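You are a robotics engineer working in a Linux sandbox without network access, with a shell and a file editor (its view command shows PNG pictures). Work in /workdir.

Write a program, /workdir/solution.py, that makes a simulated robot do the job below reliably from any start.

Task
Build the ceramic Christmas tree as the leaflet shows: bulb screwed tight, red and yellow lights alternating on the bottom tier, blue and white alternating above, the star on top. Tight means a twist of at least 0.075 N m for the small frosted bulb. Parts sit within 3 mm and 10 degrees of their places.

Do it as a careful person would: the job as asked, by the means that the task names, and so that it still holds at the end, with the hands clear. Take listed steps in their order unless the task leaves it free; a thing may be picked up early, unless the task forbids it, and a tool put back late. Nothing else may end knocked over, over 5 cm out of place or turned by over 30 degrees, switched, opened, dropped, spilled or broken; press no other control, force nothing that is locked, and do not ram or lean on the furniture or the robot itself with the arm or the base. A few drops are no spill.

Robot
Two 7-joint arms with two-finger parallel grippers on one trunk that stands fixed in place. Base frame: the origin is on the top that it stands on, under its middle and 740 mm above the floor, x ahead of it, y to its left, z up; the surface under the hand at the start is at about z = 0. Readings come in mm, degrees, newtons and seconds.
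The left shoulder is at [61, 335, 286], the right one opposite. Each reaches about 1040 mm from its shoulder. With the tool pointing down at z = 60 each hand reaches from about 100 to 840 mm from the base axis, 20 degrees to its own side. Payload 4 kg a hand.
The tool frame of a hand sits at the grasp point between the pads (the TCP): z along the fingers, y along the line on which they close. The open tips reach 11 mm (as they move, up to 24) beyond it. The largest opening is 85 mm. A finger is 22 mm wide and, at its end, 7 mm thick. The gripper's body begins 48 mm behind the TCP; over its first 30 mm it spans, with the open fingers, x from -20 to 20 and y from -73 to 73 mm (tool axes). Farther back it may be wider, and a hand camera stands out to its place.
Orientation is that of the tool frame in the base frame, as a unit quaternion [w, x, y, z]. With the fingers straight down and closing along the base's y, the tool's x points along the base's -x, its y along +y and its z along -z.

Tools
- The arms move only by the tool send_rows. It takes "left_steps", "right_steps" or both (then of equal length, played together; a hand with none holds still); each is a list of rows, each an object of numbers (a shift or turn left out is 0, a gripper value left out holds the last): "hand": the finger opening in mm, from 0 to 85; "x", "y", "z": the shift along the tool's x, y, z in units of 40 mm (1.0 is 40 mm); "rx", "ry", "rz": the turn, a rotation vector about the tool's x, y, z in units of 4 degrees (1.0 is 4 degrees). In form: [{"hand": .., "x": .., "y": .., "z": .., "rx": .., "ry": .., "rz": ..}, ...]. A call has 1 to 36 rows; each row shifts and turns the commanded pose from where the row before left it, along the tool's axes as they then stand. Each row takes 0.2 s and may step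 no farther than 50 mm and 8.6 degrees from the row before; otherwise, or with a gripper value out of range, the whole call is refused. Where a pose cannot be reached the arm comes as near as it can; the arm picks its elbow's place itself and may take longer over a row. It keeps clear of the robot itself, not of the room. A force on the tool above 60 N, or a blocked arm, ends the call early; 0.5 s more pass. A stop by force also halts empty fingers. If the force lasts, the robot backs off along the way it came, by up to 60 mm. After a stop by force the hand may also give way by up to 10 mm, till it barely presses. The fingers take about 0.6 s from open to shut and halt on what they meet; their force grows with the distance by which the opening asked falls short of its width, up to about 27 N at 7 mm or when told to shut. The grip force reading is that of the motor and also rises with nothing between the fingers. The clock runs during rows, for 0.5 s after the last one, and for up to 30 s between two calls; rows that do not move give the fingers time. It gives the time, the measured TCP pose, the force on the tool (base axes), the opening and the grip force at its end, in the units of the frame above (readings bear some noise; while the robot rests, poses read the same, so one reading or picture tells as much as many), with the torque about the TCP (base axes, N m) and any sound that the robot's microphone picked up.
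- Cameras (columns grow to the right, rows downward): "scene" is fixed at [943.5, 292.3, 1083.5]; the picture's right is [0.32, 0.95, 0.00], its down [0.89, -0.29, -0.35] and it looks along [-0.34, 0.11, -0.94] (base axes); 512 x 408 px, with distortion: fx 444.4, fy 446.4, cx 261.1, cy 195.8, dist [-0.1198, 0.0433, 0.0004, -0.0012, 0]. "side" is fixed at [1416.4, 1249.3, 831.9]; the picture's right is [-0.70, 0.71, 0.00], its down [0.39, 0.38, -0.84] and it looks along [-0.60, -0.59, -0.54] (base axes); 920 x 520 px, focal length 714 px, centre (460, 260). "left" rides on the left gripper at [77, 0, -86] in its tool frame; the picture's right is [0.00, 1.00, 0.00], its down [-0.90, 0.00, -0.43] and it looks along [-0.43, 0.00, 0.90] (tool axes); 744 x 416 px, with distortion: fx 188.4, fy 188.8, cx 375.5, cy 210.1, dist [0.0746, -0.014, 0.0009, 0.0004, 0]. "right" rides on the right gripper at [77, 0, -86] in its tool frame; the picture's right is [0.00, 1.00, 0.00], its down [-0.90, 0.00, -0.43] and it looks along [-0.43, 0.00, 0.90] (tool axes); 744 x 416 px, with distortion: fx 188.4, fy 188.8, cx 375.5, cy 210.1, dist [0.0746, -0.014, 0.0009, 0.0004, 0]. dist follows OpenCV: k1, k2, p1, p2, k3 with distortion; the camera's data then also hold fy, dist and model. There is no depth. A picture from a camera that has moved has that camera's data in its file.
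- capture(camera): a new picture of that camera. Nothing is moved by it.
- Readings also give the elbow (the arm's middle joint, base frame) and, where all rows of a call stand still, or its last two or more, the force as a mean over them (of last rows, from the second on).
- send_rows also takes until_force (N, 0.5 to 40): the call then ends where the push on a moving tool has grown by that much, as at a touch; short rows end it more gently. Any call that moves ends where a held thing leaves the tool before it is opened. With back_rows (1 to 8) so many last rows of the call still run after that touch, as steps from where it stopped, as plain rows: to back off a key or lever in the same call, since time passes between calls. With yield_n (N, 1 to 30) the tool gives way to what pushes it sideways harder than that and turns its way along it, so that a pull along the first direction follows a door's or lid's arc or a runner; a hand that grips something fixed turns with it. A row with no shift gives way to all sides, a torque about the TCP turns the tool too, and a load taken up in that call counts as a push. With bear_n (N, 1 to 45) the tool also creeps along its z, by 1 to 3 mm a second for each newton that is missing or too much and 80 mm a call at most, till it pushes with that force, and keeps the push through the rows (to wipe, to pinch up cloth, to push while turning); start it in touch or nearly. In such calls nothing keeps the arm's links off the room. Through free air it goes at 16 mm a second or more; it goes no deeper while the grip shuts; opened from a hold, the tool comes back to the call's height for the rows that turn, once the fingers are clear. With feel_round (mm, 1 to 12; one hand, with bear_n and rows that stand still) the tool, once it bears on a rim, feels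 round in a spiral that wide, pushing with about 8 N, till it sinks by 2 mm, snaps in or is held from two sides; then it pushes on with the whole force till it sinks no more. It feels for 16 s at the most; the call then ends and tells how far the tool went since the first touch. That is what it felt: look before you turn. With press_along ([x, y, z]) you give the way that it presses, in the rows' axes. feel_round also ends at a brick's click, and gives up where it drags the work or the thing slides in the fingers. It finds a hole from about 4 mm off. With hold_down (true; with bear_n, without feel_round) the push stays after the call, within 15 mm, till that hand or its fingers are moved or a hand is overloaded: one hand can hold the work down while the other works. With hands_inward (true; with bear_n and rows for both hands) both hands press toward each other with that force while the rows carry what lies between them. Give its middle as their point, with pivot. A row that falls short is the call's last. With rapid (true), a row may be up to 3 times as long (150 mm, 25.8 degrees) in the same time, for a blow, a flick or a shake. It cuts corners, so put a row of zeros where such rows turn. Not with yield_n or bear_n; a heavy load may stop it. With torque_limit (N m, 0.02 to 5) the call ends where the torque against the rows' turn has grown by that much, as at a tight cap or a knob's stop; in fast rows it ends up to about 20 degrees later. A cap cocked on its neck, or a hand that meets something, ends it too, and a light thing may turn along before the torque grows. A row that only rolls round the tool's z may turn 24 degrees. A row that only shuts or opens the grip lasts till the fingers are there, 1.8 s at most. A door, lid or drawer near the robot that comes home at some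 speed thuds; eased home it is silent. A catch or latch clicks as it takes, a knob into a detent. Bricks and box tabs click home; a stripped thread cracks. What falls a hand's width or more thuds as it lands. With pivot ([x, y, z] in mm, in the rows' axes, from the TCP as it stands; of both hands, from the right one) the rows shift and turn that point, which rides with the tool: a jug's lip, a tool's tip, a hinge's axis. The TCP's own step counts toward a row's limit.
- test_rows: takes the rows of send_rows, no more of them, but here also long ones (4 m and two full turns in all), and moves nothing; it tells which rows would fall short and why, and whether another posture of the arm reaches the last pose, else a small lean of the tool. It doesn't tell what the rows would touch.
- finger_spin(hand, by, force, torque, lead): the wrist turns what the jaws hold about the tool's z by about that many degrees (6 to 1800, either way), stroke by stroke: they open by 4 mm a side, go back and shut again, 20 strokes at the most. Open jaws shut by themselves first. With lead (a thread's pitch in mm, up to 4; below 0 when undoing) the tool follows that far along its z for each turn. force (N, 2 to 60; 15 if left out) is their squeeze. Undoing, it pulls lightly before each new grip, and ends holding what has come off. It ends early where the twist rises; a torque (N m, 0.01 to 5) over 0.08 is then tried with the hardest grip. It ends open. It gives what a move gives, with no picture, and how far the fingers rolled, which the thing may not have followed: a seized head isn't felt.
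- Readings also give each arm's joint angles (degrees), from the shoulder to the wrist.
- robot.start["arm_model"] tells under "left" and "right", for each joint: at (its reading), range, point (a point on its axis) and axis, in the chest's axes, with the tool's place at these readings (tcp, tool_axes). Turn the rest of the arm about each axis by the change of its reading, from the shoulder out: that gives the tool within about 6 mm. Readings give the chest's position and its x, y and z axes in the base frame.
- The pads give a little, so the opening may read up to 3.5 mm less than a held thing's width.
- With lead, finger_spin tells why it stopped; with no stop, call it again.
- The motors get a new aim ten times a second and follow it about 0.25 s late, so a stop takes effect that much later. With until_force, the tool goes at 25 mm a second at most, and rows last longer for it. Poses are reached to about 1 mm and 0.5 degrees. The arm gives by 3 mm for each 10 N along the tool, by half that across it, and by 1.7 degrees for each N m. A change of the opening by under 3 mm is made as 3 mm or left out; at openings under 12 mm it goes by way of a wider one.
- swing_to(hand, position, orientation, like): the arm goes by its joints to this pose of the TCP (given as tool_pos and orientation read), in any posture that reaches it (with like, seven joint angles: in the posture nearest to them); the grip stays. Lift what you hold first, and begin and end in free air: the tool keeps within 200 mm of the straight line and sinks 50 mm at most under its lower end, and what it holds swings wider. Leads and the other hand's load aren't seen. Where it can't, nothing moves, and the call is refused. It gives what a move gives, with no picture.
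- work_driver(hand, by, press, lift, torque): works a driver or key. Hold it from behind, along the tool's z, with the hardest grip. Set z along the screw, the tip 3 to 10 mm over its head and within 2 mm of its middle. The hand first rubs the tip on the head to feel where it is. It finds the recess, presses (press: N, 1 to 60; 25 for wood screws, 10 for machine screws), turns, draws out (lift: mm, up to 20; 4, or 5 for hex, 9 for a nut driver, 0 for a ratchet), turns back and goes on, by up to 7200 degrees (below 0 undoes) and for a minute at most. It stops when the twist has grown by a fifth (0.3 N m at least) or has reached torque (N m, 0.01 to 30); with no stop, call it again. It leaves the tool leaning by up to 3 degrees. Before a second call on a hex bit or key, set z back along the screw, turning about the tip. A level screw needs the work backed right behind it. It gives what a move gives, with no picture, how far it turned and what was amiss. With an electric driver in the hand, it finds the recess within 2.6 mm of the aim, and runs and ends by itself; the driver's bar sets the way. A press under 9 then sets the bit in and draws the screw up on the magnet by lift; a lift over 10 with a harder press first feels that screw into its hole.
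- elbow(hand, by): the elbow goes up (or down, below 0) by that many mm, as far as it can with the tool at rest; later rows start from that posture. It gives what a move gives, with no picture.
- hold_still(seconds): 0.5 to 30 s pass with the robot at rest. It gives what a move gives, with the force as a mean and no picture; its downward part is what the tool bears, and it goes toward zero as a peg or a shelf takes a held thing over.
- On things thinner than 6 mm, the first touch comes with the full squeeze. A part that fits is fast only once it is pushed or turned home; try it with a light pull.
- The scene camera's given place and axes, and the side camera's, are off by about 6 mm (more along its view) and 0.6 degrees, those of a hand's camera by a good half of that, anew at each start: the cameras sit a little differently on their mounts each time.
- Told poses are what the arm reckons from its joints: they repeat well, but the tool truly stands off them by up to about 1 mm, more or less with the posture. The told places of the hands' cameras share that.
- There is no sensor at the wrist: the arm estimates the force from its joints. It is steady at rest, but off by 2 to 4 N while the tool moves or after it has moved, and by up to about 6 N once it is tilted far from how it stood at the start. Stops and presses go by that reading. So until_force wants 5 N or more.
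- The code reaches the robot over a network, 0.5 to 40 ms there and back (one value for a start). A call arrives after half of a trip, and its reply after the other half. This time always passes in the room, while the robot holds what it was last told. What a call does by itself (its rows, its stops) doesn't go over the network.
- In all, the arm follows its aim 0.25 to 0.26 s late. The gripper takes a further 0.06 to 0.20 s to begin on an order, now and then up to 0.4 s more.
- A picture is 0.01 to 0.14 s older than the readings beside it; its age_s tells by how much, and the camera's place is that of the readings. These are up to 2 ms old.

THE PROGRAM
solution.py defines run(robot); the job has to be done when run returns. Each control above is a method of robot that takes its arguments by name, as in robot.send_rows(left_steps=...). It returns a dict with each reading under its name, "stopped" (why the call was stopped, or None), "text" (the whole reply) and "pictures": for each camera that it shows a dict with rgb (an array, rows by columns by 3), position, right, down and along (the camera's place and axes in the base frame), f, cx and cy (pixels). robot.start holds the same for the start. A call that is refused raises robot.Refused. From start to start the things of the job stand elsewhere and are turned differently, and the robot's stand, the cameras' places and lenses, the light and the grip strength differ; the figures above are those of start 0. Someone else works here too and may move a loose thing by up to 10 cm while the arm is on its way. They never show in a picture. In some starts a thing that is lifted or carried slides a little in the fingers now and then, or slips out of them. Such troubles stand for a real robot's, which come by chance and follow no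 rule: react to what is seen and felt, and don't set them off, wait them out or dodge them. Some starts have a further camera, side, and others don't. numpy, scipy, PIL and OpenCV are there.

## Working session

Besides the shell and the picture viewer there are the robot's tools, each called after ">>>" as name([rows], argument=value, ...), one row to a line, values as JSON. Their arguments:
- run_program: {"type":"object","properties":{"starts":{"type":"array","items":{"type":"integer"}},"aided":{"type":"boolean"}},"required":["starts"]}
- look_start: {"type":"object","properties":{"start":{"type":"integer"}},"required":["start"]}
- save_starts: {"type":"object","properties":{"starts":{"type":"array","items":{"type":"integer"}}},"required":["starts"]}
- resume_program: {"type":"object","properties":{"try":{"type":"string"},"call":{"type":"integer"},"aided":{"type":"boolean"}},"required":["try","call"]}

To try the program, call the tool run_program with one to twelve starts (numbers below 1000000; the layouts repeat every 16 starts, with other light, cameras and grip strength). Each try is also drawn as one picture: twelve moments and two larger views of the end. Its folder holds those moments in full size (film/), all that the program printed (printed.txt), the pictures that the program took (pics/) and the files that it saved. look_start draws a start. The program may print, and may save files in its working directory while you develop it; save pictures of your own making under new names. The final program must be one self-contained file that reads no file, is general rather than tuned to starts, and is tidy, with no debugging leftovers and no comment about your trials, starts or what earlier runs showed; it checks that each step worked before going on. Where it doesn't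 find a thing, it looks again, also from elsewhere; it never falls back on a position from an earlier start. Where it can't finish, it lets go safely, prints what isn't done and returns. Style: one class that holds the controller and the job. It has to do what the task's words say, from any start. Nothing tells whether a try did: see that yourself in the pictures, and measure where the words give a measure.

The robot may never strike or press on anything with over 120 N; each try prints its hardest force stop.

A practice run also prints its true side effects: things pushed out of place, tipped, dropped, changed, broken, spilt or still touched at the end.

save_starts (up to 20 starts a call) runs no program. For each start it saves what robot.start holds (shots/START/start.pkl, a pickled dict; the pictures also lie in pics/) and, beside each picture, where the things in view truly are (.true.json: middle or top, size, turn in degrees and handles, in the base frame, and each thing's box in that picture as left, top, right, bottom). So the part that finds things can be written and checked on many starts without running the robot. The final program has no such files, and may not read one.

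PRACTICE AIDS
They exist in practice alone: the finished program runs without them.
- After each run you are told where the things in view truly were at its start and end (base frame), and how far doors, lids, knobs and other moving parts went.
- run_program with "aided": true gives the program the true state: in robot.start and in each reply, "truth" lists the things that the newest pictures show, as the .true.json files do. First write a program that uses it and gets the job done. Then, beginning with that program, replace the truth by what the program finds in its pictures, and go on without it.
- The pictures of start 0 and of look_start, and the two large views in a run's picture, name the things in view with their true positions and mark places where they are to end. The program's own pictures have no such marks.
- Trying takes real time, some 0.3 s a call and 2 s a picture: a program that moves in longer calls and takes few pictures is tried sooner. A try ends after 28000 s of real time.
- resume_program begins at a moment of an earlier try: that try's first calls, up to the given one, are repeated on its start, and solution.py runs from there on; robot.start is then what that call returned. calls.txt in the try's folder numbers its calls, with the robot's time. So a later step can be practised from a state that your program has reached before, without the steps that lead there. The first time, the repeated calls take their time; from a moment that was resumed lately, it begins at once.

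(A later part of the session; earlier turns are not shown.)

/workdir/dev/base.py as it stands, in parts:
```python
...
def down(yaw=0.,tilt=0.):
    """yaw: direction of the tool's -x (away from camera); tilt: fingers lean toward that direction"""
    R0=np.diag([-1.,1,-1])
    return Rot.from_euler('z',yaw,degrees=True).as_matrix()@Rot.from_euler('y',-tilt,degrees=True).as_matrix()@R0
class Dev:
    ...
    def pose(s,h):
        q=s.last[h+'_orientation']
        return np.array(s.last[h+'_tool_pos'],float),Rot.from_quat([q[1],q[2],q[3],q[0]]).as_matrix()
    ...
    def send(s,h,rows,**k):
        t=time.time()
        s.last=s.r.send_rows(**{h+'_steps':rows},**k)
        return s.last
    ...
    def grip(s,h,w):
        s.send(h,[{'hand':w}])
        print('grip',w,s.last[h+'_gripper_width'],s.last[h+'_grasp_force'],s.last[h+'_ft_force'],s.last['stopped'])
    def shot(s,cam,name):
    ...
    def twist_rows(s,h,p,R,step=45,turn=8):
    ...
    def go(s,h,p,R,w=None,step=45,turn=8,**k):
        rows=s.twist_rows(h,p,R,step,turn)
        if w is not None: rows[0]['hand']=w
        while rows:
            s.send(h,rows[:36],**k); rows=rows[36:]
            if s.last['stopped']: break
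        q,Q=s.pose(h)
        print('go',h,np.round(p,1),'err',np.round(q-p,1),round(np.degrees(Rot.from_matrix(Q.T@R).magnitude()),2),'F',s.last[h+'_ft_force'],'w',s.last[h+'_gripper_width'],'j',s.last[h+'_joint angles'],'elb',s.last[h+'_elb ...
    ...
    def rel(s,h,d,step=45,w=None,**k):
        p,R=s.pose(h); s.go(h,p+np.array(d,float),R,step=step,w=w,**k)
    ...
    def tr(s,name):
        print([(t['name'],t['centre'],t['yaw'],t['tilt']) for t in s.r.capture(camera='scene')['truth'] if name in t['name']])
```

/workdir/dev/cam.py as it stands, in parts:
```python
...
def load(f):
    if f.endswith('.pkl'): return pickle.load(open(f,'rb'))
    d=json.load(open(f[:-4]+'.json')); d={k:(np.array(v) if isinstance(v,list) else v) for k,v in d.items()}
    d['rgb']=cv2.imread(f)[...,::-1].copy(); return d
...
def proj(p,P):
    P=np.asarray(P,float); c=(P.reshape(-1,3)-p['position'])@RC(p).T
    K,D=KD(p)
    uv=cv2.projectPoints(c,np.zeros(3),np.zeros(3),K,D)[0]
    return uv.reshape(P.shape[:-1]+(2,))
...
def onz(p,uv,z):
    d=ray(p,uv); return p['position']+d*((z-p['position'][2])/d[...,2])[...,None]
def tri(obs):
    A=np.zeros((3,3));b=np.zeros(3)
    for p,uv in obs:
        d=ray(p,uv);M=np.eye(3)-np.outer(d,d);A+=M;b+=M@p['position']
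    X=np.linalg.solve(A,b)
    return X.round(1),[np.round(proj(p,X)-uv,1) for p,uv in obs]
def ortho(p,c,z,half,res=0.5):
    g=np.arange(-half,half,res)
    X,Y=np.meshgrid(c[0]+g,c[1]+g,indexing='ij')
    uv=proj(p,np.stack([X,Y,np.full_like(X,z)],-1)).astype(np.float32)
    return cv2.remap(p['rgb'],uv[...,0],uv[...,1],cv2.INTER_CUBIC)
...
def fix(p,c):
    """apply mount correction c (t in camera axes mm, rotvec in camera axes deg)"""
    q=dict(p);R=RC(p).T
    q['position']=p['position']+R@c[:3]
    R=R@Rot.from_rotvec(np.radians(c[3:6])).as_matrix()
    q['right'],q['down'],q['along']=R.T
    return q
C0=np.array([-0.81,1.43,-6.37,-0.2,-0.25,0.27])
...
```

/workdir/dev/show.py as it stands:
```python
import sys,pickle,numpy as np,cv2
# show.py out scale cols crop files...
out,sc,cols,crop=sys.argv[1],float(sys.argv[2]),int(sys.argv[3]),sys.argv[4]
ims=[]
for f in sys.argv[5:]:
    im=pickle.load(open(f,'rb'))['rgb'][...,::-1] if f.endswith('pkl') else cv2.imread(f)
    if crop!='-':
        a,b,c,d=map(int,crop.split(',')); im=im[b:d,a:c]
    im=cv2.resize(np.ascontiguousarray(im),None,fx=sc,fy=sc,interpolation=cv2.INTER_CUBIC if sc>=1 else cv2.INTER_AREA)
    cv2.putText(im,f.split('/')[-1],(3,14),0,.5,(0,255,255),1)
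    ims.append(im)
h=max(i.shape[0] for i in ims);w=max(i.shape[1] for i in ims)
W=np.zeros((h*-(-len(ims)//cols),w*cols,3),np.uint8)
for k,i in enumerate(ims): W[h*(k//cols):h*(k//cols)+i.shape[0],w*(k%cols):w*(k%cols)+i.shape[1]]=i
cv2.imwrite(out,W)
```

View /workdir/v/a.png

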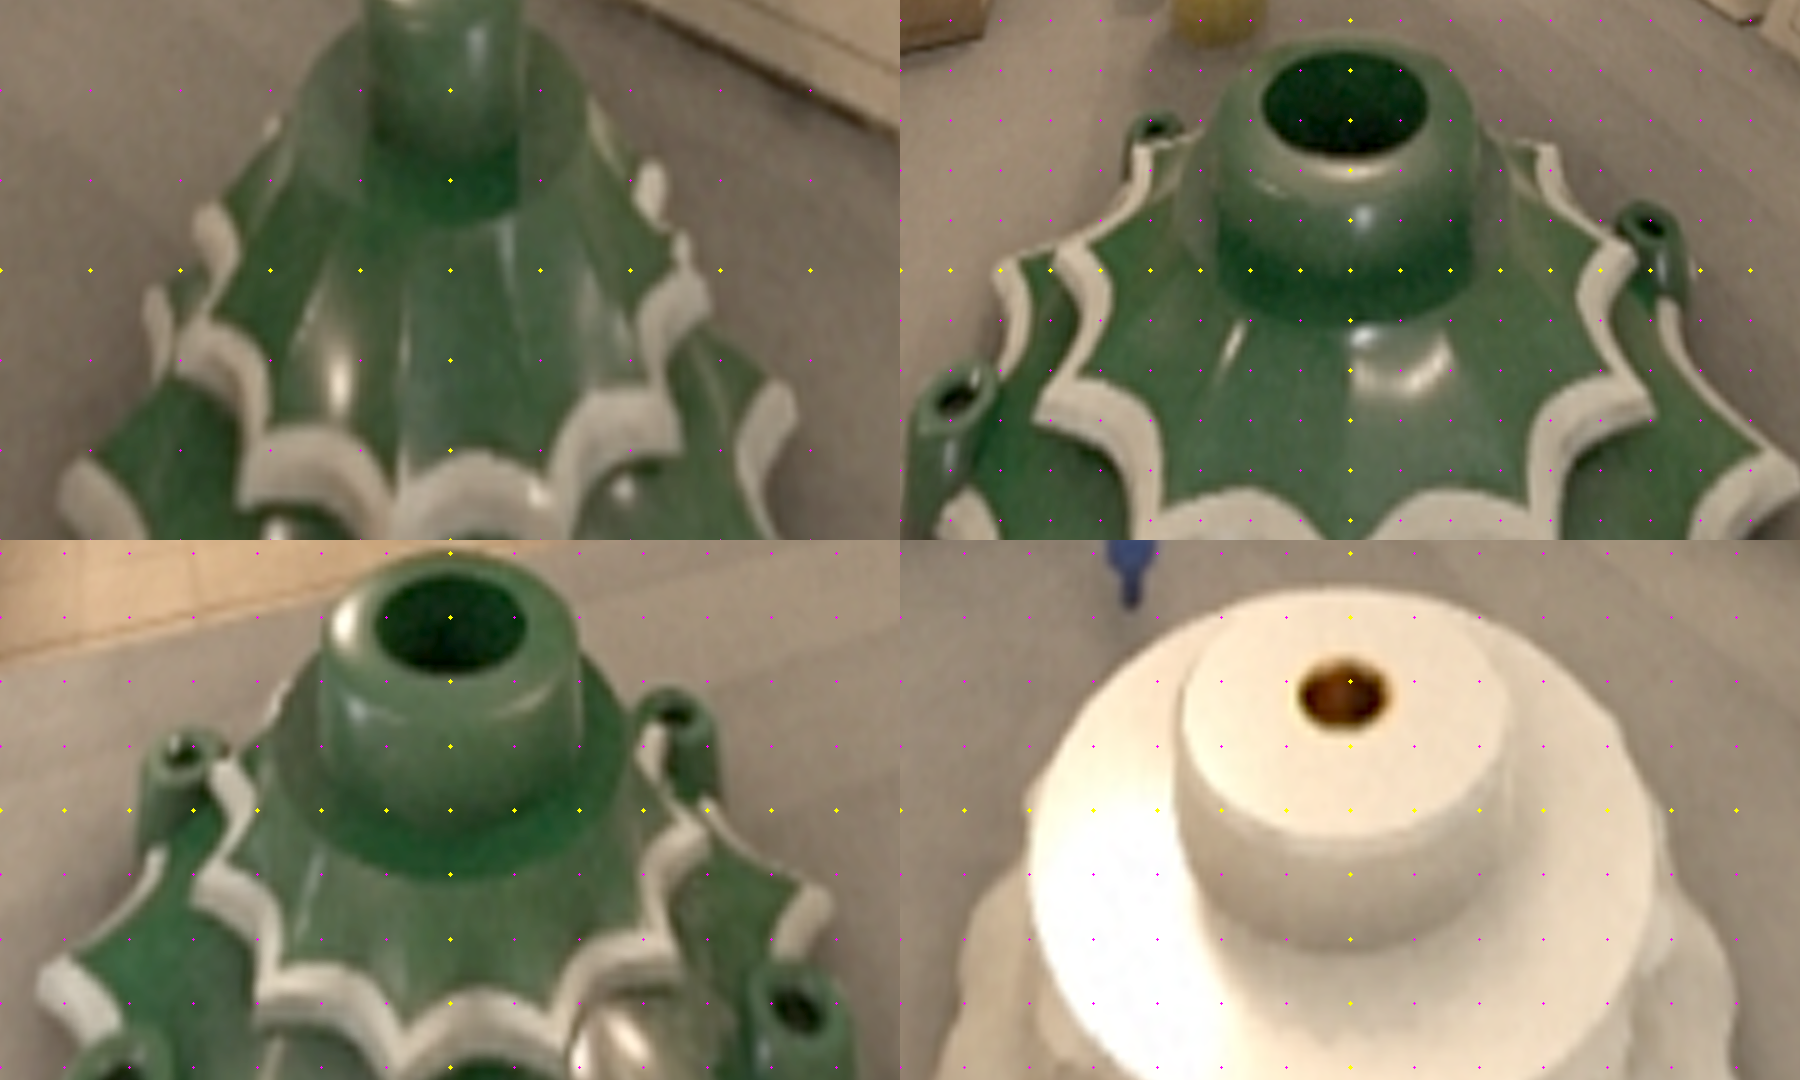

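```bash
cd /workdir && cat >> dev/base.py <<'EOF'
    def fine(s,h,p,R,w=None,step=45,**k):
        rows=s.twist_rows(h,p,R,step,8)
        if w is not None: rows[0]['hand']=w
        rows=rows+[{},{},{}]
        while rows:
            s.send(h,rows[:36],**k); rows=rows[36:]
            if s.last['stopped']: break
        q,Q=s.pose(h)
        print('fine',np.round(p,1),'err',np.round(q-p,1),round(np.degrees(Rot.from_matrix(Q.T@R).magnitude()),2),'F',s.last[h+'_ft_force'],'M',s.last[h+'_moment'],'w',s.last[h+'_gripper_width'],s.last['stopped'],'t',s.last['t'])
    def say(s):
        print([l for l in s.last['text'].split('\n') if not l.startswith(('right_','chest','left_elbow'))])
EOF
cat > dev/e5.py <<'EOF'
def run(robot):
    d=Dev(robot);L='left'
    d.go('right',[400,-250,330],down(0))
    c=np.array([433.5,654,0]); y=62-180
    d.go(L,[520,600,300],down(y))
    d.fine(L,c+[0,0,90],down(y),w=45);d.fine(L,c+[0,0,27],down(y),step=20)
    d.grip(L,0); d.rel(L,[0,0,80],step=20)
    e=np.array([640,420,0.])
    d.go(L,e+[0,0,107],down(-270)); d.fine(L,e+[0,0,60],down(-270)); d.fine(L,e+[0,0,27.3],down(-270),step=10); d.grip(L,40); d.rel(L,[0,0,70]); d.shot(L,'laid')
    R=down(-90,-50); g=np.array([3.5,0,17.])
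    G=e+[0,0,11]
    d.go(L,G+[0,0,100]-R@g,R); d.fine(L,G+[0,0,30]-R@g,R);d.fine(L,G-R@g,R,step=8); d.shot(L,'b0')
    d.grip(L,0); d.shot(L,'b1'); d.rel(L,[0,0,120],step=20)
    R=down(-250,40)
    H=np.array([549.9,635.2,24.])
    d.go(L,[600,560,150],down(-250,0))
    d.go(L,H+[0,0,34+50]-R@g,R)
    d.fine(L,H+[0,0,34+6]-R@g,R); d.shot(L,'b2'); d.shot('side','b2s')
    d.fine(L,H+[0,0,34-13]-R@g,R,step=1.5,until_force=6); d.say(); d.shot(L,'b3')
    d.grip(L,45); d.shot(L,'b4'); d.rel(L,[0,0,70]); d.shot('side','b5s')
    d.go(L,H+[0,0,110],down(-180)); d.shot(L,'b5')
EOF
cat dev/base.py dev/e5.py > solution.py
```

```text
(no output)
```

>>> run_program(starts=[0], aided=true)

```text
start 0: the program ran to its end; ended at 52 s after 32 calls; force stops 0; side effects: none; picture: runs/007_start0/film.png
truly, at the start (base frame, mm): white tree base middle [532.0, 460.0, 23.0], turned 81.0 degrees; large tree tier middle [551.0, 87.0, 31.0], turned 116.0 degrees; red peg light middle [431.0, 517.0, 18.0], turned -16.0 degrees; yellow peg light middle [615.0, 845.0, 18.0], turned -97.0 degrees; red peg light middle [482.0, 579.0, 18.0], turned -79.0 degrees; yellow peg light middle [711.0, 495.0, 18.0], turned 82.0 degrees; red peg light middle [466.0, 783.0, 18.0], turned 57.0 degrees; yellow peg light middle [690.0, 461.0, 18.0], turned 4.0 degrees; medium tree tier middle [648.0, 283.0, 29.0], turned 106.0 degrees; blue peg light middle [534.0, 358.0, 18.0], turned 169.0 degrees; white peg light middle [473.0, 746.0, 18.0], turned 178.0 degrees; blue peg light middle [713.0, 837.0, 18.0], turned -55.0 degrees; white peg light middle [692.0, 649.0, 18.0], turned 158.0 degrees; blue peg light middle [741.0, 545.0, 18.0], turned -157.0 degrees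; white peg light middle [741.0, 454.0, 18.0], turned -99.0 degrees; pointed tree top middle [455.0, 273.0, 31.0], turned 47.0 degrees
truly, at the end (base frame, mm): white tree base middle [532.0, 460.0, 23.0], turned 81.0 degrees; large tree tier middle [551.0, 87.0, 31.0], turned 116.0 degrees; red peg light middle [431.0, 517.0, 18.0], turned -16.0 degrees; yellow peg light middle [615.0, 845.0, 18.0], turned -97.0 degrees; red peg light middle [482.0, 579.0, 18.0], turned -79.0 degrees; yellow peg light middle [711.0, 495.0, 18.0], turned 82.0 degrees; red peg light middle [466.0, 783.0, 18.0], turned 57.0 degrees; yellow peg light middle [690.0, 461.0, 18.0], turned 4.0 degrees; medium tree tier middle [645.0, 274.0, 29.0], turned 107.0 degrees; blue peg light middle [534.0, 358.0, 18.0], turned 169.0 degrees; white peg light middle [473.0, 746.0, 18.0], turned 178.0 degrees; blue peg light middle [713.0, 837.0, 18.0], turned -55.0 degrees; white peg light middle [692.0, 649.0, 18.0], turned 158.0 degrees; blue peg light middle [741.0, 545.0, 18.0], turned -157.0 degrees; white peg light middle [741.0, 454.0, 18.0], turned -99.0 degrees; pointed tree top middle [455.0, 273.0, 31.0], turned 47.0 degrees
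e t 18.1
fine [640. 420.  60.] err [0.3 0.4 0.5] 0.11 F [1.6, 1.7, 0.5] M [-0.24, 0.29, -0.12] w 21.6 None t 19.7
fine [640.  420.   27.3] err [0.  0.  0.1] 0.26 F [-0.3, 2.4, -0.1] M [-0.31, -0.12, -0.16] w 21.6 None t 21.6
grip 40 40.0 0.0 [-0.4, 2.2, -0.3] None
go left [640.  419.9  97.3] err [-0.8 -0.2  0.1] 0.11 F [1.4, 2.7, -1.6] w 40.0 j [-18.1, 49.9, -18.3, 71.7, 16.1, 60.6, 88.0] elb 558.8 None t 23.4
go left [640.  404.7 119.2] err [ 0.7 -0.1  0.1] 0.21 F [-0.2, 2.8, -1.9] w 40.0 j [39.2, 66.5, 53.0, 71.5, 2.3, 63.1, -98.7] elb 449.0 None t 29.8
fine [640.  404.7  49.2] err [-0.4 -0.1 -0.3] 0.35 F [-1.1, 2.3, -2.9] M [-0.1, -0.04, -0.07] w 40.0 None t 31.3
fine [640.  404.7  19.2] err [ 3.8  4.  11.7] 3.33 F [-3.5, 6.6, 17.4] M [-2.24, -0.36, -0.23] w 40.0 None t 33.2
grip 0 21.2 26.9 [-4.1, 6.6, 17.2] None
go left [643.9 408.7 151. ] err [ -1.3 -10.5 -12.4] 3.47 F [0.3, 0.9, -3.7] w 21.2 j [40.1, 65.3, 53.8, 70.8, 3.1, 64.7, -98.4] elb 457.2 None t 35.9
go left [600 560 150] err [-0.8  0.1  0.3] 0.2 F [1.1, 0.1, -0.7] w 21.2 j [-29.7, 45.9, -13.1, 67.9, 10.1, 67.3, 86.5] elb 580.0 None t 41.8
go left [552.7 627.5 123.3] err [ 0.4  0.5 -0.5] 0.38 F [-1.5, 1.6, -3.7] w 21.2 j [-6.1, 50.4, 9.5, 78.3, 37.1, 62.9, 62.1] elb 553.2 None t 43.5
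fine [552.7 627.5  79.3] err [-0.3 -0.2  0.3] 0.42 F [-1.2, 0.9, -2.9] M [0.05, 0.08, -0.09] w 21.2 None t 44.9
fine [552.7 627.5  60.3] err [ 0.2 -0.5 14.3] 0.46 F [0.7, 2.3, -1.4] M [-0.21, 0.19, 0.16] w 21.2 stopped in row 7 (left hand): the force on the tool changed by as much as was asked; the commanded pose now lies on the row's line, as far along as the tool got t 46.9
['t: 46.9', 'left_tool_pos: [552.9, 627.0, 74.6]', 'left_orientation: [-0.193, 0.771, -0.538, -0.282]', 'left_ft_force: [0.7, 2.3, -1.4]', 'left_moment: [-0.21, 0.19, 0.16]', 'left_gripper_width: 21.2', 'left_grasp_force: 27.1', 'left_joint angles: [-6.1, 55.1, 9.7, 78.3, 37.2, 59.7, 59.1]', "left joints allow a turn about the tool's z of: [130.0, -300.0]", "stopped in row 7 (left hand): the force on the tool changed by as much as was asked; the commanded pose now lies on the row's line, as far along as the tool got"]
grip 45 44.8 0.3 [0.8, 2.3, -2.2] None
go left [552.9 627.  144.4] err [-1.  -0.9 -0.2] 0.34 F [-0.3, 1.0, -2.2] w 44.8 j [-6.4, 48.5, 9.0, 77.2, 36.5, 65.6, 64.0] elb 564.0 None t 48.8
go left [549.9 635.2 134. ] err [0.1 0.3 0.4] 0.28 F [1.1, 2.9, 1.3] w 44.8 j [-29.7, 44.8, 4.5, 71.8, -3.5, 63.7, 34.7] elb 584.0 None t 52.2
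```

```bash
cd /workdir && R=$(ls -d runs/*/ | tail -1); python3 dev/show.py v/a.png 2 4 255,130,495,330 $R/x_{laid,b0,b1,b2,b3,b4,b5}.pkl; grep fine $R/printed.txt | cut -c1-150; tail -3 $R/calls.txt
```

```text
fine [433.5 654.   90. ] err [ 0.6 -1.3 -0.7] 0.58 F [1.1, 2.8, -0.2] M [-0.54, 0.15, -0.05] w 45.2 None t 8.8
fine [433.5 654.   27. ] err [-0.7  0.2  0.1] 0.26 F [-0.7, 0.7, 1.1] M [-0.09, 0.06, -0.06] w 45.2 None t 10.7
fine [640. 420.  60.] err [0.3 0.4 0.5] 0.11 F [1.6, 1.7, 0.5] M [-0.24, 0.29, -0.12] w 21.6 None t 19.7
fine [640.  420.   27.3] err [0.  0.  0.1] 0.26 F [-0.3, 2.4, -0.1] M [-0.31, -0.12, -0.16] w 21.6 None t 21.6
fine [640.  404.7  49.2] err [-0.4 -0.1 -0.3] 0.35 F [-1.1, 2.3, -2.9] M [-0.1, -0.04, -0.07] w 40.0 None t 31.3
fine [640.  404.7  19.2] err [ 3.8  4.  11.7] 3.33 F [-3.5, 6.6, 17.4] M [-2.24, -0.36, -0.23] w 40.0 None t 33.2
fine [552.7 627.5  79.3] err [-0.3 -0.2  0.3] 0.42 F [-1.2, 0.9, -2.9] M [0.05, 0.08, -0.09] w 21.2 None t 44.9
fine [552.7 627.5  60.3] err [ 0.2 -0.5 14.3] 0.46 F [0.7, 2.3, -1.4] M [-0.21, 0.19, 0.16] w 21.2 stopped in row 7 (left hand): the force on the tool
30 48.9 s capture
31 52.2 s send_rows
32 52.2 s capture
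```

View /workdir/v/a.png

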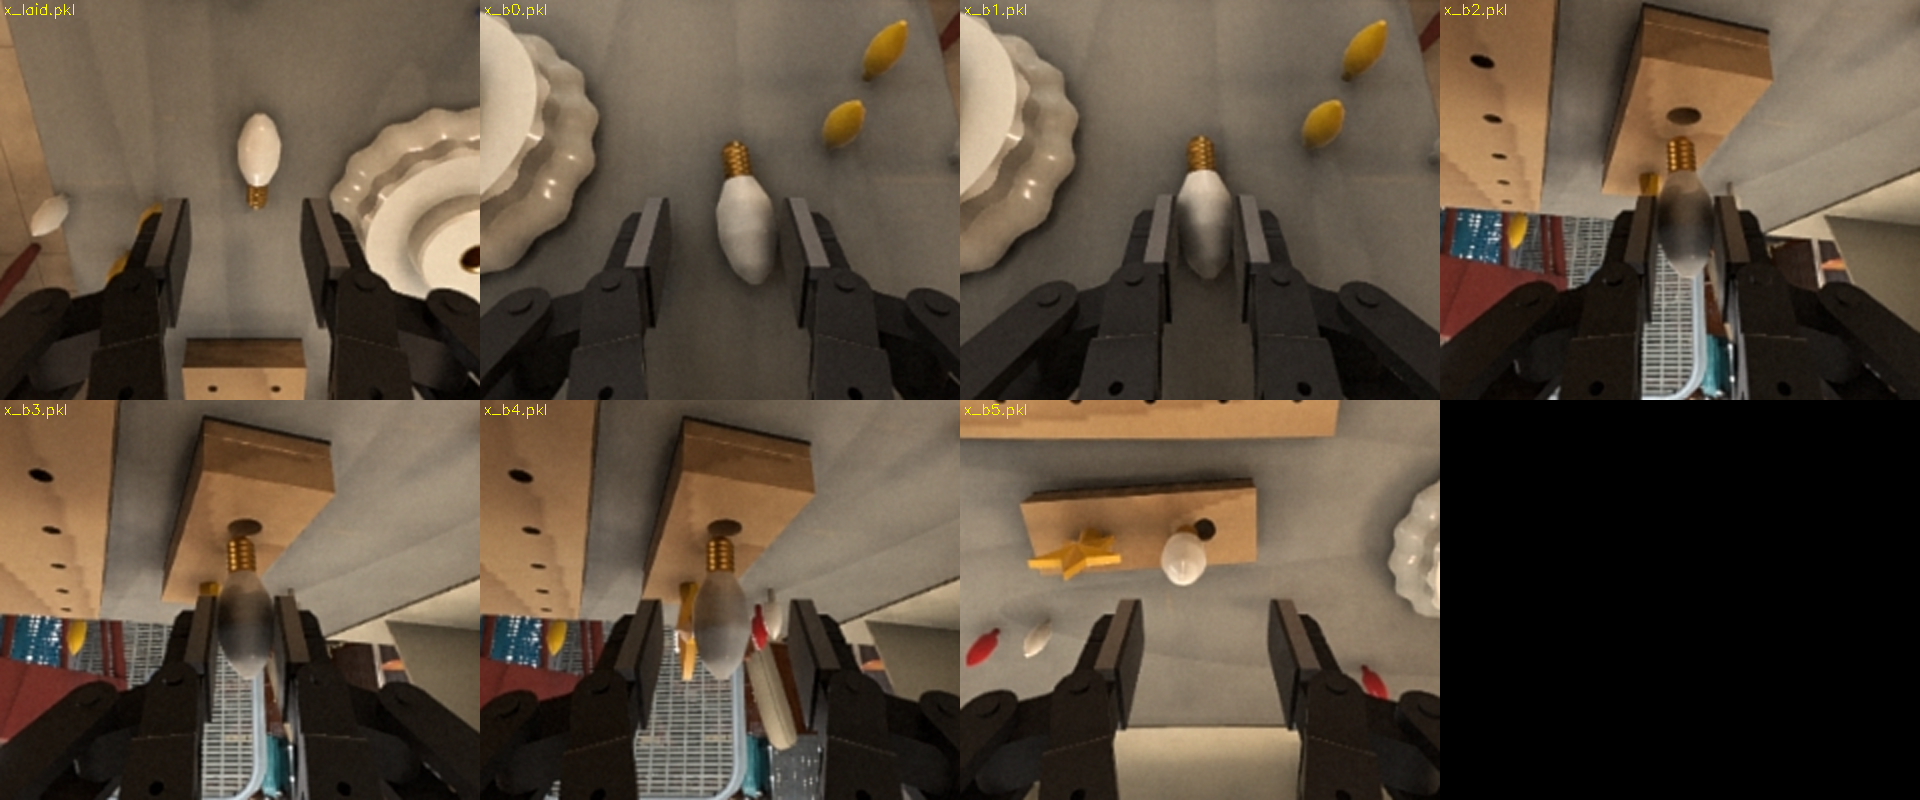

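```bash
cd /workdir && python3 - <<'EOF'
import sys; sys.path.insert(0,'dev')
from cam import *
p=fix(load('runs/007_start0/x_b5.pkl'),C0)
print(onz(p,(255+(1184-960)/2-.25,130+(559-400)/2-.25),24+35))
# circles
def hole(p,g,z,h,ch=1):
    im=ortho(p,g,z,h,0.2)[...,ch].astype(float)
    a=np.arange(-h,h,.2);r=np.hypot(*np.meshgrid(a,a))
    bg=np.median(im[(r>h*.8)&(r<h)]);lo=np.percentile(im[r<h*.4],30)
    w=np.clip((bg-(bg-lo)*.35-im)/((bg-lo)*.3),0,1)*(r<h*.85)
    c=np.array([g[0]+(w.sum(1)@a)/w.sum(),g[1]+(w.sum(0)@a)/w.sum(),z])
    return c,2*np.sqrt(w.sum()/np.pi)*.2
for nm,C,r,yaw,z,h,n in(('large',(551,87),69,116,27,5.2,6),('med',(648,283),48.5,106,29,5.2,6),('top',(455,273),0,0,62,6,1),('base',(532,460),0,0,46,11,1)):
    P=[fix(load(f'runs/004_start0/x_{nm}{k}.pkl'),C0) for k in (0,1,3)]+[fix(load(f'runs/004_start0/x_{nm}2.pkl'),C0)]*(n==1)
    Xs=[]
    for j in range(n):
        a=np.radians(yaw+60*j);X=np.array([C[0]+r*np.cos(a),C[1]+r*np.sin(a),z])
        for it in range(4):
            o=[hole(p,X[:2],X[2],h,2 if nm=='base' else 1) for p in P]
            X,e=tri([(p,proj(p,c)) for p,(c,_) in zip(P,o)])
        print(nm,X,np.round([d for _,d in o],1),np.abs(e).max());Xs.append(X)
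    Xs=np.array(Xs);print(Xs.mean(0),np.linalg.norm((Xs-Xs.mean(0))[:,:2],axis=1).round(1))
EOF
```

```text
[548.0915729  645.07629815  59.        ]
large [520.4 149.5  23.5] [6.7 7.  6.9] 0.5
large [480.6  91.4  24.2] [6.7 7.  6.5] 0.3
large [511.1  27.3  23.8] [7.1 5.8 7.3] 0.4
large [581.6  21.7  23.3] [7.5 7.  6.8] 0.1
large [621.4  80.6  23.2] [7.  6.8 6.3] 0.2
large [590.6 144.4  23. ] [6.9 6.8 7. ] 0.1
[550.95        85.81666667  23.5       ] [70.6 70.6 70.8 71.1 70.6 70.7]
med [633.8 331.8  22.7] [6.8 7.1 6.8] 0.3
med [598.2 295.3  23. ] [6.7 7.  7.2] 0.3
med [612.2 246.2  22.7] [6.6 7.3 7.1] 0.3
med [661.7 233.4  23.2] [7.4 7.  6.5] 0.2
med [697.2 270.3  22.7] [6.8 6.7 6.6] 0.3
med [683.2 319.4  22.5] [7.1 7.  6.7] 0.2
[647.71666667 282.73333333  22.8       ] [51.  51.1 51.  51.3 51.  51. ]
top [455.  272.4  63.8] [6.  6.  6.1 5.3] 0.6
[455.  272.4  63.8] [0.]
base [532.5 459.2  48.1] [16.5 16.5 16.5 14.7] 0.6
[532.5 459.2  48.1] [0.]
```

```bash
cd /workdir && cat > dev/e6.py <<'EOF'
def run(robot):
    d=Dev(robot);L='left'
    c=np.array([548,645,0]);R=down(-90)
    d.fine(L,c+[0,0,130],R,w=45);d.fine(L,c+[0,0,73],R,step=15); d.shot(L,'c0')
    d.grip(L,0); d.shot(L,'c1'); d.rel(L,[0,0,50],step=20)
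    B=np.array([532.4,459.4,46.]);R=down(-20)
    d.go(L,B+[0,0,49+30],R); d.fine(L,B+[0,0,49+4],R,step=10); d.shot(L,'c2')
    d.fine(L,B+[0,0,49-14],R,step=1,until_force=6); d.say(); d.shot(L,'c3');d.shot('side','c3s')
    for i in range(3):
        d.last=robot.finger_spin(hand='left',by=900,torque=0.1,lead=2.5,force=20); d.say(); d.shot(L,f'c{4+i}'); d.tr('base')
EOF
cat dev/base.py dev/e6.py > solution.py
```

```text
(no output)
```

>>> resume_program(try="007_start0", call=31, aided=true)

```text
start 0: the program ran to its end; ended at 157 s after 21 calls; force stops 0; side effects: none; picture: runs/008_start0/film.png
truly, at the start (base frame, mm): white tree base middle [532.0, 460.0, 23.0], turned 81.0 degrees; large tree tier middle [551.0, 87.0, 31.0], turned 116.0 degrees; red peg light middle [431.0, 517.0, 18.0], turned -16.0 degrees; yellow peg light middle [615.0, 845.0, 18.0], turned -97.0 degrees; red peg light middle [482.0, 579.0, 18.0], turned -79.0 degrees; yellow peg light middle [711.0, 495.0, 18.0], turned 82.0 degrees; red peg light middle [466.0, 783.0, 18.0], turned 57.0 degrees; yellow peg light middle [690.0, 461.0, 18.0], turned 4.0 degrees; medium tree tier middle [648.0, 283.0, 29.0], turned 106.0 degrees; blue peg light middle [534.0, 358.0, 18.0], turned 169.0 degrees; white peg light middle [473.0, 746.0, 18.0], turned 178.0 degrees; blue peg light middle [713.0, 837.0, 18.0], turned -55.0 degrees; white peg light middle [692.0, 649.0, 18.0], turned 158.0 degrees; blue peg light middle [741.0, 545.0, 18.0], turned -157.0 degrees; white peg light middle [741.0, 454.0, 18.0], turned -99.0 degrees; pointed tree top middle [455.0, 273.0, 31.0], turned 47.0 degrees
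truly, at the end (base frame, mm): white tree base middle [532.0, 462.0, 23.0], turned 77.0 degrees; large tree tier middle [551.0, 87.0, 31.0], turned 116.0 degrees; red peg light middle [431.0, 517.0, 18.0], turned -16.0 degrees; yellow peg light middle [615.0, 845.0, 18.0], turned -97.0 degrees; red peg light middle [482.0, 579.0, 18.0], turned -79.0 degrees; yellow peg light middle [711.0, 495.0, 18.0], turned 82.0 degrees; red peg light middle [466.0, 783.0, 18.0], turned 57.0 degrees; yellow peg light middle [690.0, 461.0, 18.0], turned 4.0 degrees; medium tree tier middle [645.0, 274.0, 29.0], turned 107.0 degrees; blue peg light middle [534.0, 358.0, 18.0], turned 169.0 degrees; white peg light middle [473.0, 746.0, 18.0], turned 178.0 degrees; blue peg light middle [713.0, 837.0, 18.0], turned -55.0 degrees; white peg light middle [692.0, 649.0, 18.0], turned 158.0 degrees; blue peg light middle [741.0, 545.0, 18.0], turned -157.0 degrees; white peg light middle [741.0, 454.0, 18.0], turned -99.0 degrees; pointed tree top middle [455.0, 273.0, 31.0], turned 47.0 degrees
4 459.4 125. ] err [0.  0.4 0.3] 0.37 F [0.5, 2.3, -0.5] w 21.6 j [11.8, 41.2, 45.0, 93.7, -32.7, 59.3, -116.7] elb 598.9 None t 62.6
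fine [532.4 459.4  99. ] err [-0.1  0.1 -0.6] 0.18 F [1.6, 2.0, 0.3] M [-0.37, 0.31, -0.27] w 21.6 None t 64.4
fine [532.4 459.4  81. ] err [0.7 0.  8.5] 0.18 F [2.1, 1.1, 1.3] M [-0.28, 0.29, -0.02] w 21.6 stopped in row 14 (left hand): the force on the tool changed by as much as was asked; the commanded pose now lies on the row's line, as far along as the tool got t 67.6
['t: 67.6', 'left_tool_pos: [533.1, 459.4, 89.5]', 'left_orientation: [0.001, 0.173, 0.985, -0.001]', 'left_ft_force: [2.1, 1.1, 1.3]', 'left_moment: [-0.28, 0.29, -0.02]', 'left_gripper_width: 21.6', 'left_grasp_force: 26.4', 'left_joint angles: [10.5, 44.0, 42.7, 96.0, -35.6, 54.4, -114.3]', "left joints allow a turn about the tool's z of: [360.0, -80.0]", "stopped in row 14 (left hand): the force on the tool changed by as much as was asked; the commanded pose now lies on the row's line, as far along as the tool got"]
['t: 135.2', 'left_tool_pos: [532.4, 461.5, 84.6]', 'left_orientation: [-0.003, 0.983, -0.181, 0.0]', 'left_ft_force: [-0.4, 3.0, -1.2]', 'left_mean force: [-0.32, 3.14, -1.17]', 'left_moment: [-0.4, -0.02, -0.15]', 'left_gripper_width: 32.0', 'left_grasp_force: 0.0', 'left_joint angles: [-19.4, 39.2, -6.0, 95.0, 5.6, 46.0, 31.7]', 'fingers rolled: 862.0', 'strokes: 7', 'stopped: the twist at the wrist rose to the torque asked for']
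[('white tree base', [532.0, 462.0, 23.0], 79.0, 0)]
['t: 146.1', 'left_tool_pos: [532.3, 461.6, 84.5]', 'left_orientation: [-0.001, 0.979, -0.205, -0.001]', 'left_ft_force: [0.7, 2.2, -0.3]', 'left_mean force: [0.71, 2.24, -0.22]', 'left_moment: [-0.3, 0.14, -0.03]', 'left_gripper_width: 32.0', 'left_grasp_force: 0.1', 'left_joint angles: [-20.1, 39.3, -6.9, 94.9, 6.2, 46.1, 34.1]', 'fingers rolled: 2.0', 'strokes: 2', 'stopped: the twist at the wrist rose to the torque asked for']
[('white tree base', [532.0, 462.0, 23.0], 78.0, 0)]
['t: 157.2', 'left_tool_pos: [532.2, 461.5, 84.5]', 'left_orientation: [-0.002, 0.976, -0.218, -0.001]', 'left_ft_force: [0.5, 1.3, 2.1]', 'left_mean force: [0.56, 1.25, 2.04]', 'left_moment: [-0.31, 0.16, -0.2]', 'left_gripper_width: 32.0', 'left_grasp_force: 0.0', 'left_joint angles: [-20.2, 39.3, -7.2, 95.1, 6.6, 46.0, 35.1]', 'fingers rolled: 2.0', 'strokes: 2', 'stopped: the twist at the wrist rose to the torque asked for']
[('white tree base', [532.0, 462.0, 23.0], 77.0, 0)]
```

```bash
cd /workdir && R=$(ls -d runs/*/ | tail -1); python3 dev/show.py v/a.png 2 4 255,130,495,330 $R/x_c{0,1,2,3,4,5,6}.pkl; head -8 $R/printed.txt | cut -c1-250; tail -12 $R/calls.txt
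```

```text
fine [548 645 130] err [ 0.2  0.6 -1. ] 0.23 F [1.2, 1.1, 0.6] M [-0.14, 0.23, -0.09] w 44.8 None t 55.7
fine [548 645  73] err [-0.2  0.   0.3] 0.5 F [-0.4, 2.3, 1.4] M [-0.32, 0.03, -0.14] w 44.8 None t 57.6
grip 0 21.6 26.9 [-0.4, 2.3, 1.6] None
go left [547.8 645.1 123.4] err [ 0.5 -0.2  0.2] 0.16 F [1.0, 2.5, -1.1] w 21.6 j [-19.6, 47.0, 26.1, 73.0, -20.9, 64.0, -42.7] elb 570.0 None t 60.2
go left [532.4 459.4 125. ] err [0.  0.4 0.3] 0.37 F [0.5, 2.3, -0.5] w 21.6 j [11.8, 41.2, 45.0, 93.7, -32.7, 59.3, -116.7] elb 598.9 None t 62.6
fine [532.4 459.4  99. ] err [-0.1  0.1 -0.6] 0.18 F [1.6, 2.0, 0.3] M [-0.37, 0.31, -0.27] w 21.6 None t 64.4
fine [532.4 459.4  81. ] err [0.7 0.  8.5] 0.18 F [2.1, 1.1, 1.3] M [-0.28, 0.29, -0.02] w 21.6 stopped in row 14 (left hand): the force on the tool changed by as much as was asked; the commanded pose now lies on the row's line, as far along as the t
['t: 67.6', 'left_tool_pos: [533.1, 459.4, 89.5]', 'left_orientation: [0.001, 0.173, 0.985, -0.001]', 'left_ft_force: [2.1, 1.1, 1.3]', 'left_moment: [-0.28, 0.29, -0.02]', 'left_gripper_width: 21.6', 'left_grasp_force: 26.4', 'left_joint angles: [10
41 67.6 s send_rows
42 67.7 s capture
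43 67.7 s capture
44 135.2 s finger_spin
45 135.2 s capture
46 135.2 s capture
47 146.1 s finger_spin
48 146.1 s capture
49 146.1 s capture
50 157.2 s finger_spin
51 157.2 s capture
52 157.2 s capture
```

View /workdir/v/a.png

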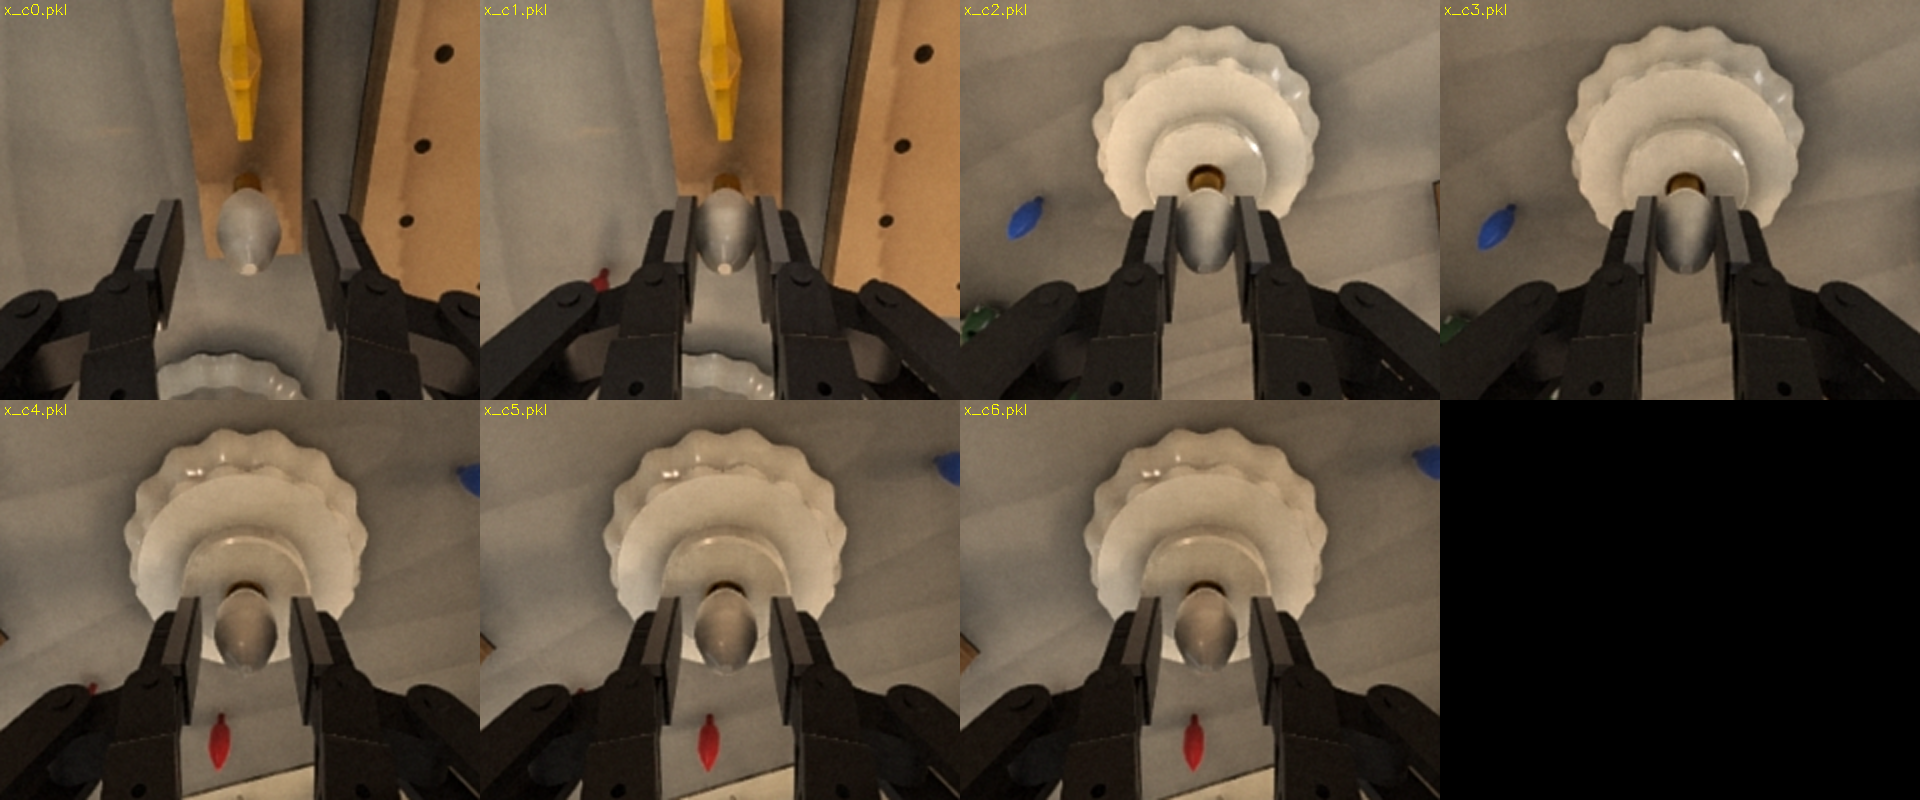

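```bash
cd /workdir && cat > dev/e7.py <<'EOF'
def run(robot):
    d=Dev(robot);L='left'
    for tq in(.08,.12,.15,.2,.3):
        d.last=robot.finger_spin(hand='left',by=30,torque=tq,lead=0.1,force=20); print(tq,d.last['text'].split('\n')[-3:]); d.tr('base')
    d.rel(L,[0,0,80],w=85)
    c=np.array([551,86,0.]);R=down(-180)
    d.go(L,c+[0,0,165],R);d.fine(L,c+[0,0,110],R); d.fine(L,c+[0,0,65],R,step=15);d.grip(L,0);d.shot(L,'l0')
    d.rel(L,[0,0,100],step=20);d.shot(L,'l1')
    B=np.array([t['centre'] for t in robot.capture(camera='scene')['truth'] if 'base' in t['name']][0]);B[2]=0
    d.fine(L,B+[0,0,165],R);d.shot(L,'l2');d.fine(L,B+[0,0,65+50],R,step=10);d.shot(L,'l3')
    d.fine(L,B+[0,0,65+20],R,step=1.5,until_force=10);d.say();d.grip(L,85);d.shot('side','l4');d.tr('large');d.tr('base')
    d.rel(L,[0,0,60]);d.shot(L,'l5')
EOF
cat dev/base.py dev/e7.py > solution.py
```

```text
(no output)
```

>>> resume_program(try="008_start0", call=50, aided=true)

```text
start 0: the program ran to its end; ended at 230 s after 30 calls; force stops 0; side effects: none; picture: runs/009_start0/film.png
truly, at the start (base frame, mm): white tree base middle [532.0, 460.0, 23.0], turned 81.0 degrees; large tree tier middle [551.0, 87.0, 31.0], turned 116.0 degrees; red peg light middle [431.0, 517.0, 18.0], turned -16.0 degrees; yellow peg light middle [615.0, 845.0, 18.0], turned -97.0 degrees; red peg light middle [482.0, 579.0, 18.0], turned -79.0 degrees; yellow peg light middle [711.0, 495.0, 18.0], turned 82.0 degrees; red peg light middle [466.0, 783.0, 18.0], turned 57.0 degrees; yellow peg light middle [690.0, 461.0, 18.0], turned 4.0 degrees; medium tree tier middle [648.0, 283.0, 29.0], turned 106.0 degrees; blue peg light middle [534.0, 358.0, 18.0], turned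 169.0 degrees; white peg light middle [473.0, 746.0, 18.0], turned 178.0 degrees; blue peg light middle [713.0, 837.0, 18.0], turned -55.0 degrees; white peg light middle [692.0, 649.0, 18.0], turned 158.0 degrees; blue peg light middle [741.0, 545.0, 18.0], turned -157.0 degrees; white peg light middle [741.0, 454.0, 18.0], turned -99.0 degrees; pointed tree top middle [455.0, 273.0, 31.0], turned 47.0 degrees
truly, at the end (base frame, mm): white tree base middle [532.0, 461.0, 23.0], turned 33.0 degrees; large tree tier middle [533.0, 462.0, 63.0], turned 115.0 degrees; red peg light middle [431.0, 517.0, 18.0], turned -16.0 degrees; yellow peg light middle [615.0, 845.0, 18.0], turned -97.0 degrees; red peg light middle [482.0, 579.0, 18.0], turned -79.0 degrees; yellow peg light middle [711.0, 495.0, 18.0], turned 82.0 degrees; red peg light middle [466.0, 783.0, 18.0], turned 57.0 degrees; yellow peg light middle [690.0, 461.0, 18.0], turned 4.0 degrees; medium tree tier middle [645.0, 274.0, 29.0], turned 107.0 degrees; blue peg light middle [534.0, 358.0, 18.0], turned 169.0 degrees; white peg light middle [473.0, 746.0, 18.0], turned 178.0 degrees; blue peg light middle [713.0, 837.0, 18.0], turned -55.0 degrees; white peg light middle [692.0, 649.0, 18.0], turned 158.0 degrees; blue peg light middle [741.0, 545.0, 18.0], turned -157.0 degrees; white peg light middle [741.0, 454.0, 18.0], turned -99.0 degrees; pointed tree top middle [455.0, 273.0, 31.0], turned 47.0 degrees
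0, 23.0], 74.0, 0)]
0.15 ['fingers rolled: 2.0', 'strokes: 2', 'stopped: the twist at the wrist rose to the torque asked for']
[('white tree base', [532.0, 462.0, 23.0], 70.0, 0)]
0.2 ['fingers rolled: 2.0', 'strokes: 2', 'stopped: the twist at the wrist rose to the torque asked for']
[('white tree base', [532.0, 462.0, 23.0], 60.0, 0)]
0.3 ['chest axes: [[1.0, 0.0, 0.0], [0.0, 1.0, 0.0], [0.0, 0.0, 1.0]]', 'fingers rolled: 30.0', 'strokes: 1']
[('white tree base', [532.0, 461.0, 23.0], 33.0, 0)]
go left [532.  460.9 164.6] err [0.  0.3 0. ] 0.47 F [2.1, 0.7, -1.4] w 85.2 j [-30.5, 34.7, -23.9, 89.3, 15.7, 59.4, 79.5] elb 633.1 None t 208.8
go left [551.  86. 165.] err [-0.7  0.6 -1.2] 0.38 F [0.7, 2.2, -1.2] w 85.2 j [24.2, 39.3, -4.1, 77.0, 3.2, 63.8, -28.6] elb 611.9 None t 212.1
fine [551.  86. 110.] err [-0.2 -1.2  0.3] 0.26 F [0.1, 1.6, -1.6] M [-0.28, -0.01, -0.16] w 85.2 None t 214.4
fine [551.  86.  65.] err [-0.4  1.  -0.1] 0.26 F [1.3, 1.4, 0.9] M [-0.29, 0.24, -0.14] w 85.2 None t 216.3
grip 0 52.0 26.8 [1.8, -0.2, 3.4] None
go left [551.4  85.8 168. ] err [-0.5  0.4 -3.4] 0.26 F [0.2, 2.3, -5.8] w 52.0 j [24.0, 39.4, -4.0, 76.5, 2.6, 64.4, -28.1] elb 610.9 None t 219.4
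fine [532. 461. 165.] err [-1.  -1.1  1.3] 0.47 F [1.2, 3.3, -2.7] M [-0.38, 0.23, 0.03] w 52.0 None t 222.4
fine [532. 461. 115.] err [ 0.5 -0.1 -0.3] 0.34 F [1.5, 0.2, -3.6] M [-0.09, 0.21, -0.08] w 52.0 None t 224.8
fine [532. 461.  85.] err [ 0.5  0.  14.9] 0.32 F [0.1, 2.5, -1.8] M [-0.4, 0.17, -0.07] w 52.0 stopped in row 14 (left hand): the force on the tool changed by as much as was asked; the commanded pose now lies on the row's line, as far along as the tool got t 228.2
['t: 228.2', 'left_tool_pos: [532.5, 461.0, 99.9]', 'left_orientation: [0.002, 1.0, -0.002, 0.0]', 'left_ft_force: [0.1, 2.5, -1.8]', 'left_moment: [-0.4, 0.17, -0.07]', 'left_gripper_width: 52.0', 'left_grasp_force: 27.0', 'left_joint angles: [-17.1, 37.6, -2.0, 94.3, 1.4, 48.1, 14.7]', "left joints allow a turn about the tool's z of: [210.0, -240.0]", "stopped in row 14 (left hand): the force on the tool changed by as much as was asked; the commanded pose now lies on the row's line, as far along as the tool got"]
grip 85 85.2 0.1 [0.4, 2.7, 0.4] None
[('large tree tier', [533.0, 462.0, 63.0], 115.0, 0)]
[('white tree base', [532.0, 461.0, 23.0], 33.0, 0)]
go left [532.6 461.1 160. ] err [-0.6 -0.3  0.2] 0.11 F [1.0, 2.1, -0.9] w 85.2 j [-17.2, 32.5, -2.2, 90.5, 1.2, 56.9, 14.9] elb 640.8 None t 230.3
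```

```bash
cd /workdir && R=$(ls -d runs/*/ | tail -1); python3 dev/show.py v/a.png 1.6 3 205,40,545,330 $R/x_l{0,2,5}.pkl; head -10 $R/printed.txt | cut -c1-250; tail -2 $R/calls.txt
```

```text
0.08 ['fingers rolled: 1.0', 'strokes: 2', 'stopped: the twist at the wrist rose to the torque asked for']
[('white tree base', [532.0, 462.0, 23.0], 76.0, 0)]
0.12 ['fingers rolled: 2.0', 'strokes: 2', 'stopped: the twist at the wrist rose to the torque asked for']
[('white tree base', [532.0, 462.0, 23.0], 74.0, 0)]
0.15 ['fingers rolled: 2.0', 'strokes: 2', 'stopped: the twist at the wrist rose to the torque asked for']
[('white tree base', [532.0, 462.0, 23.0], 70.0, 0)]
0.2 ['fingers rolled: 2.0', 'strokes: 2', 'stopped: the twist at the wrist rose to the torque asked for']
[('white tree base', [532.0, 462.0, 23.0], 60.0, 0)]
0.3 ['chest axes: [[1.0, 0.0, 0.0], [0.0, 1.0, 0.0], [0.0, 0.0, 1.0]]', 'fingers rolled: 30.0', 'strokes: 1']
[('white tree base', [532.0, 461.0, 23.0], 33.0, 0)]
79 230.3 s send_rows
80 230.4 s capture
```

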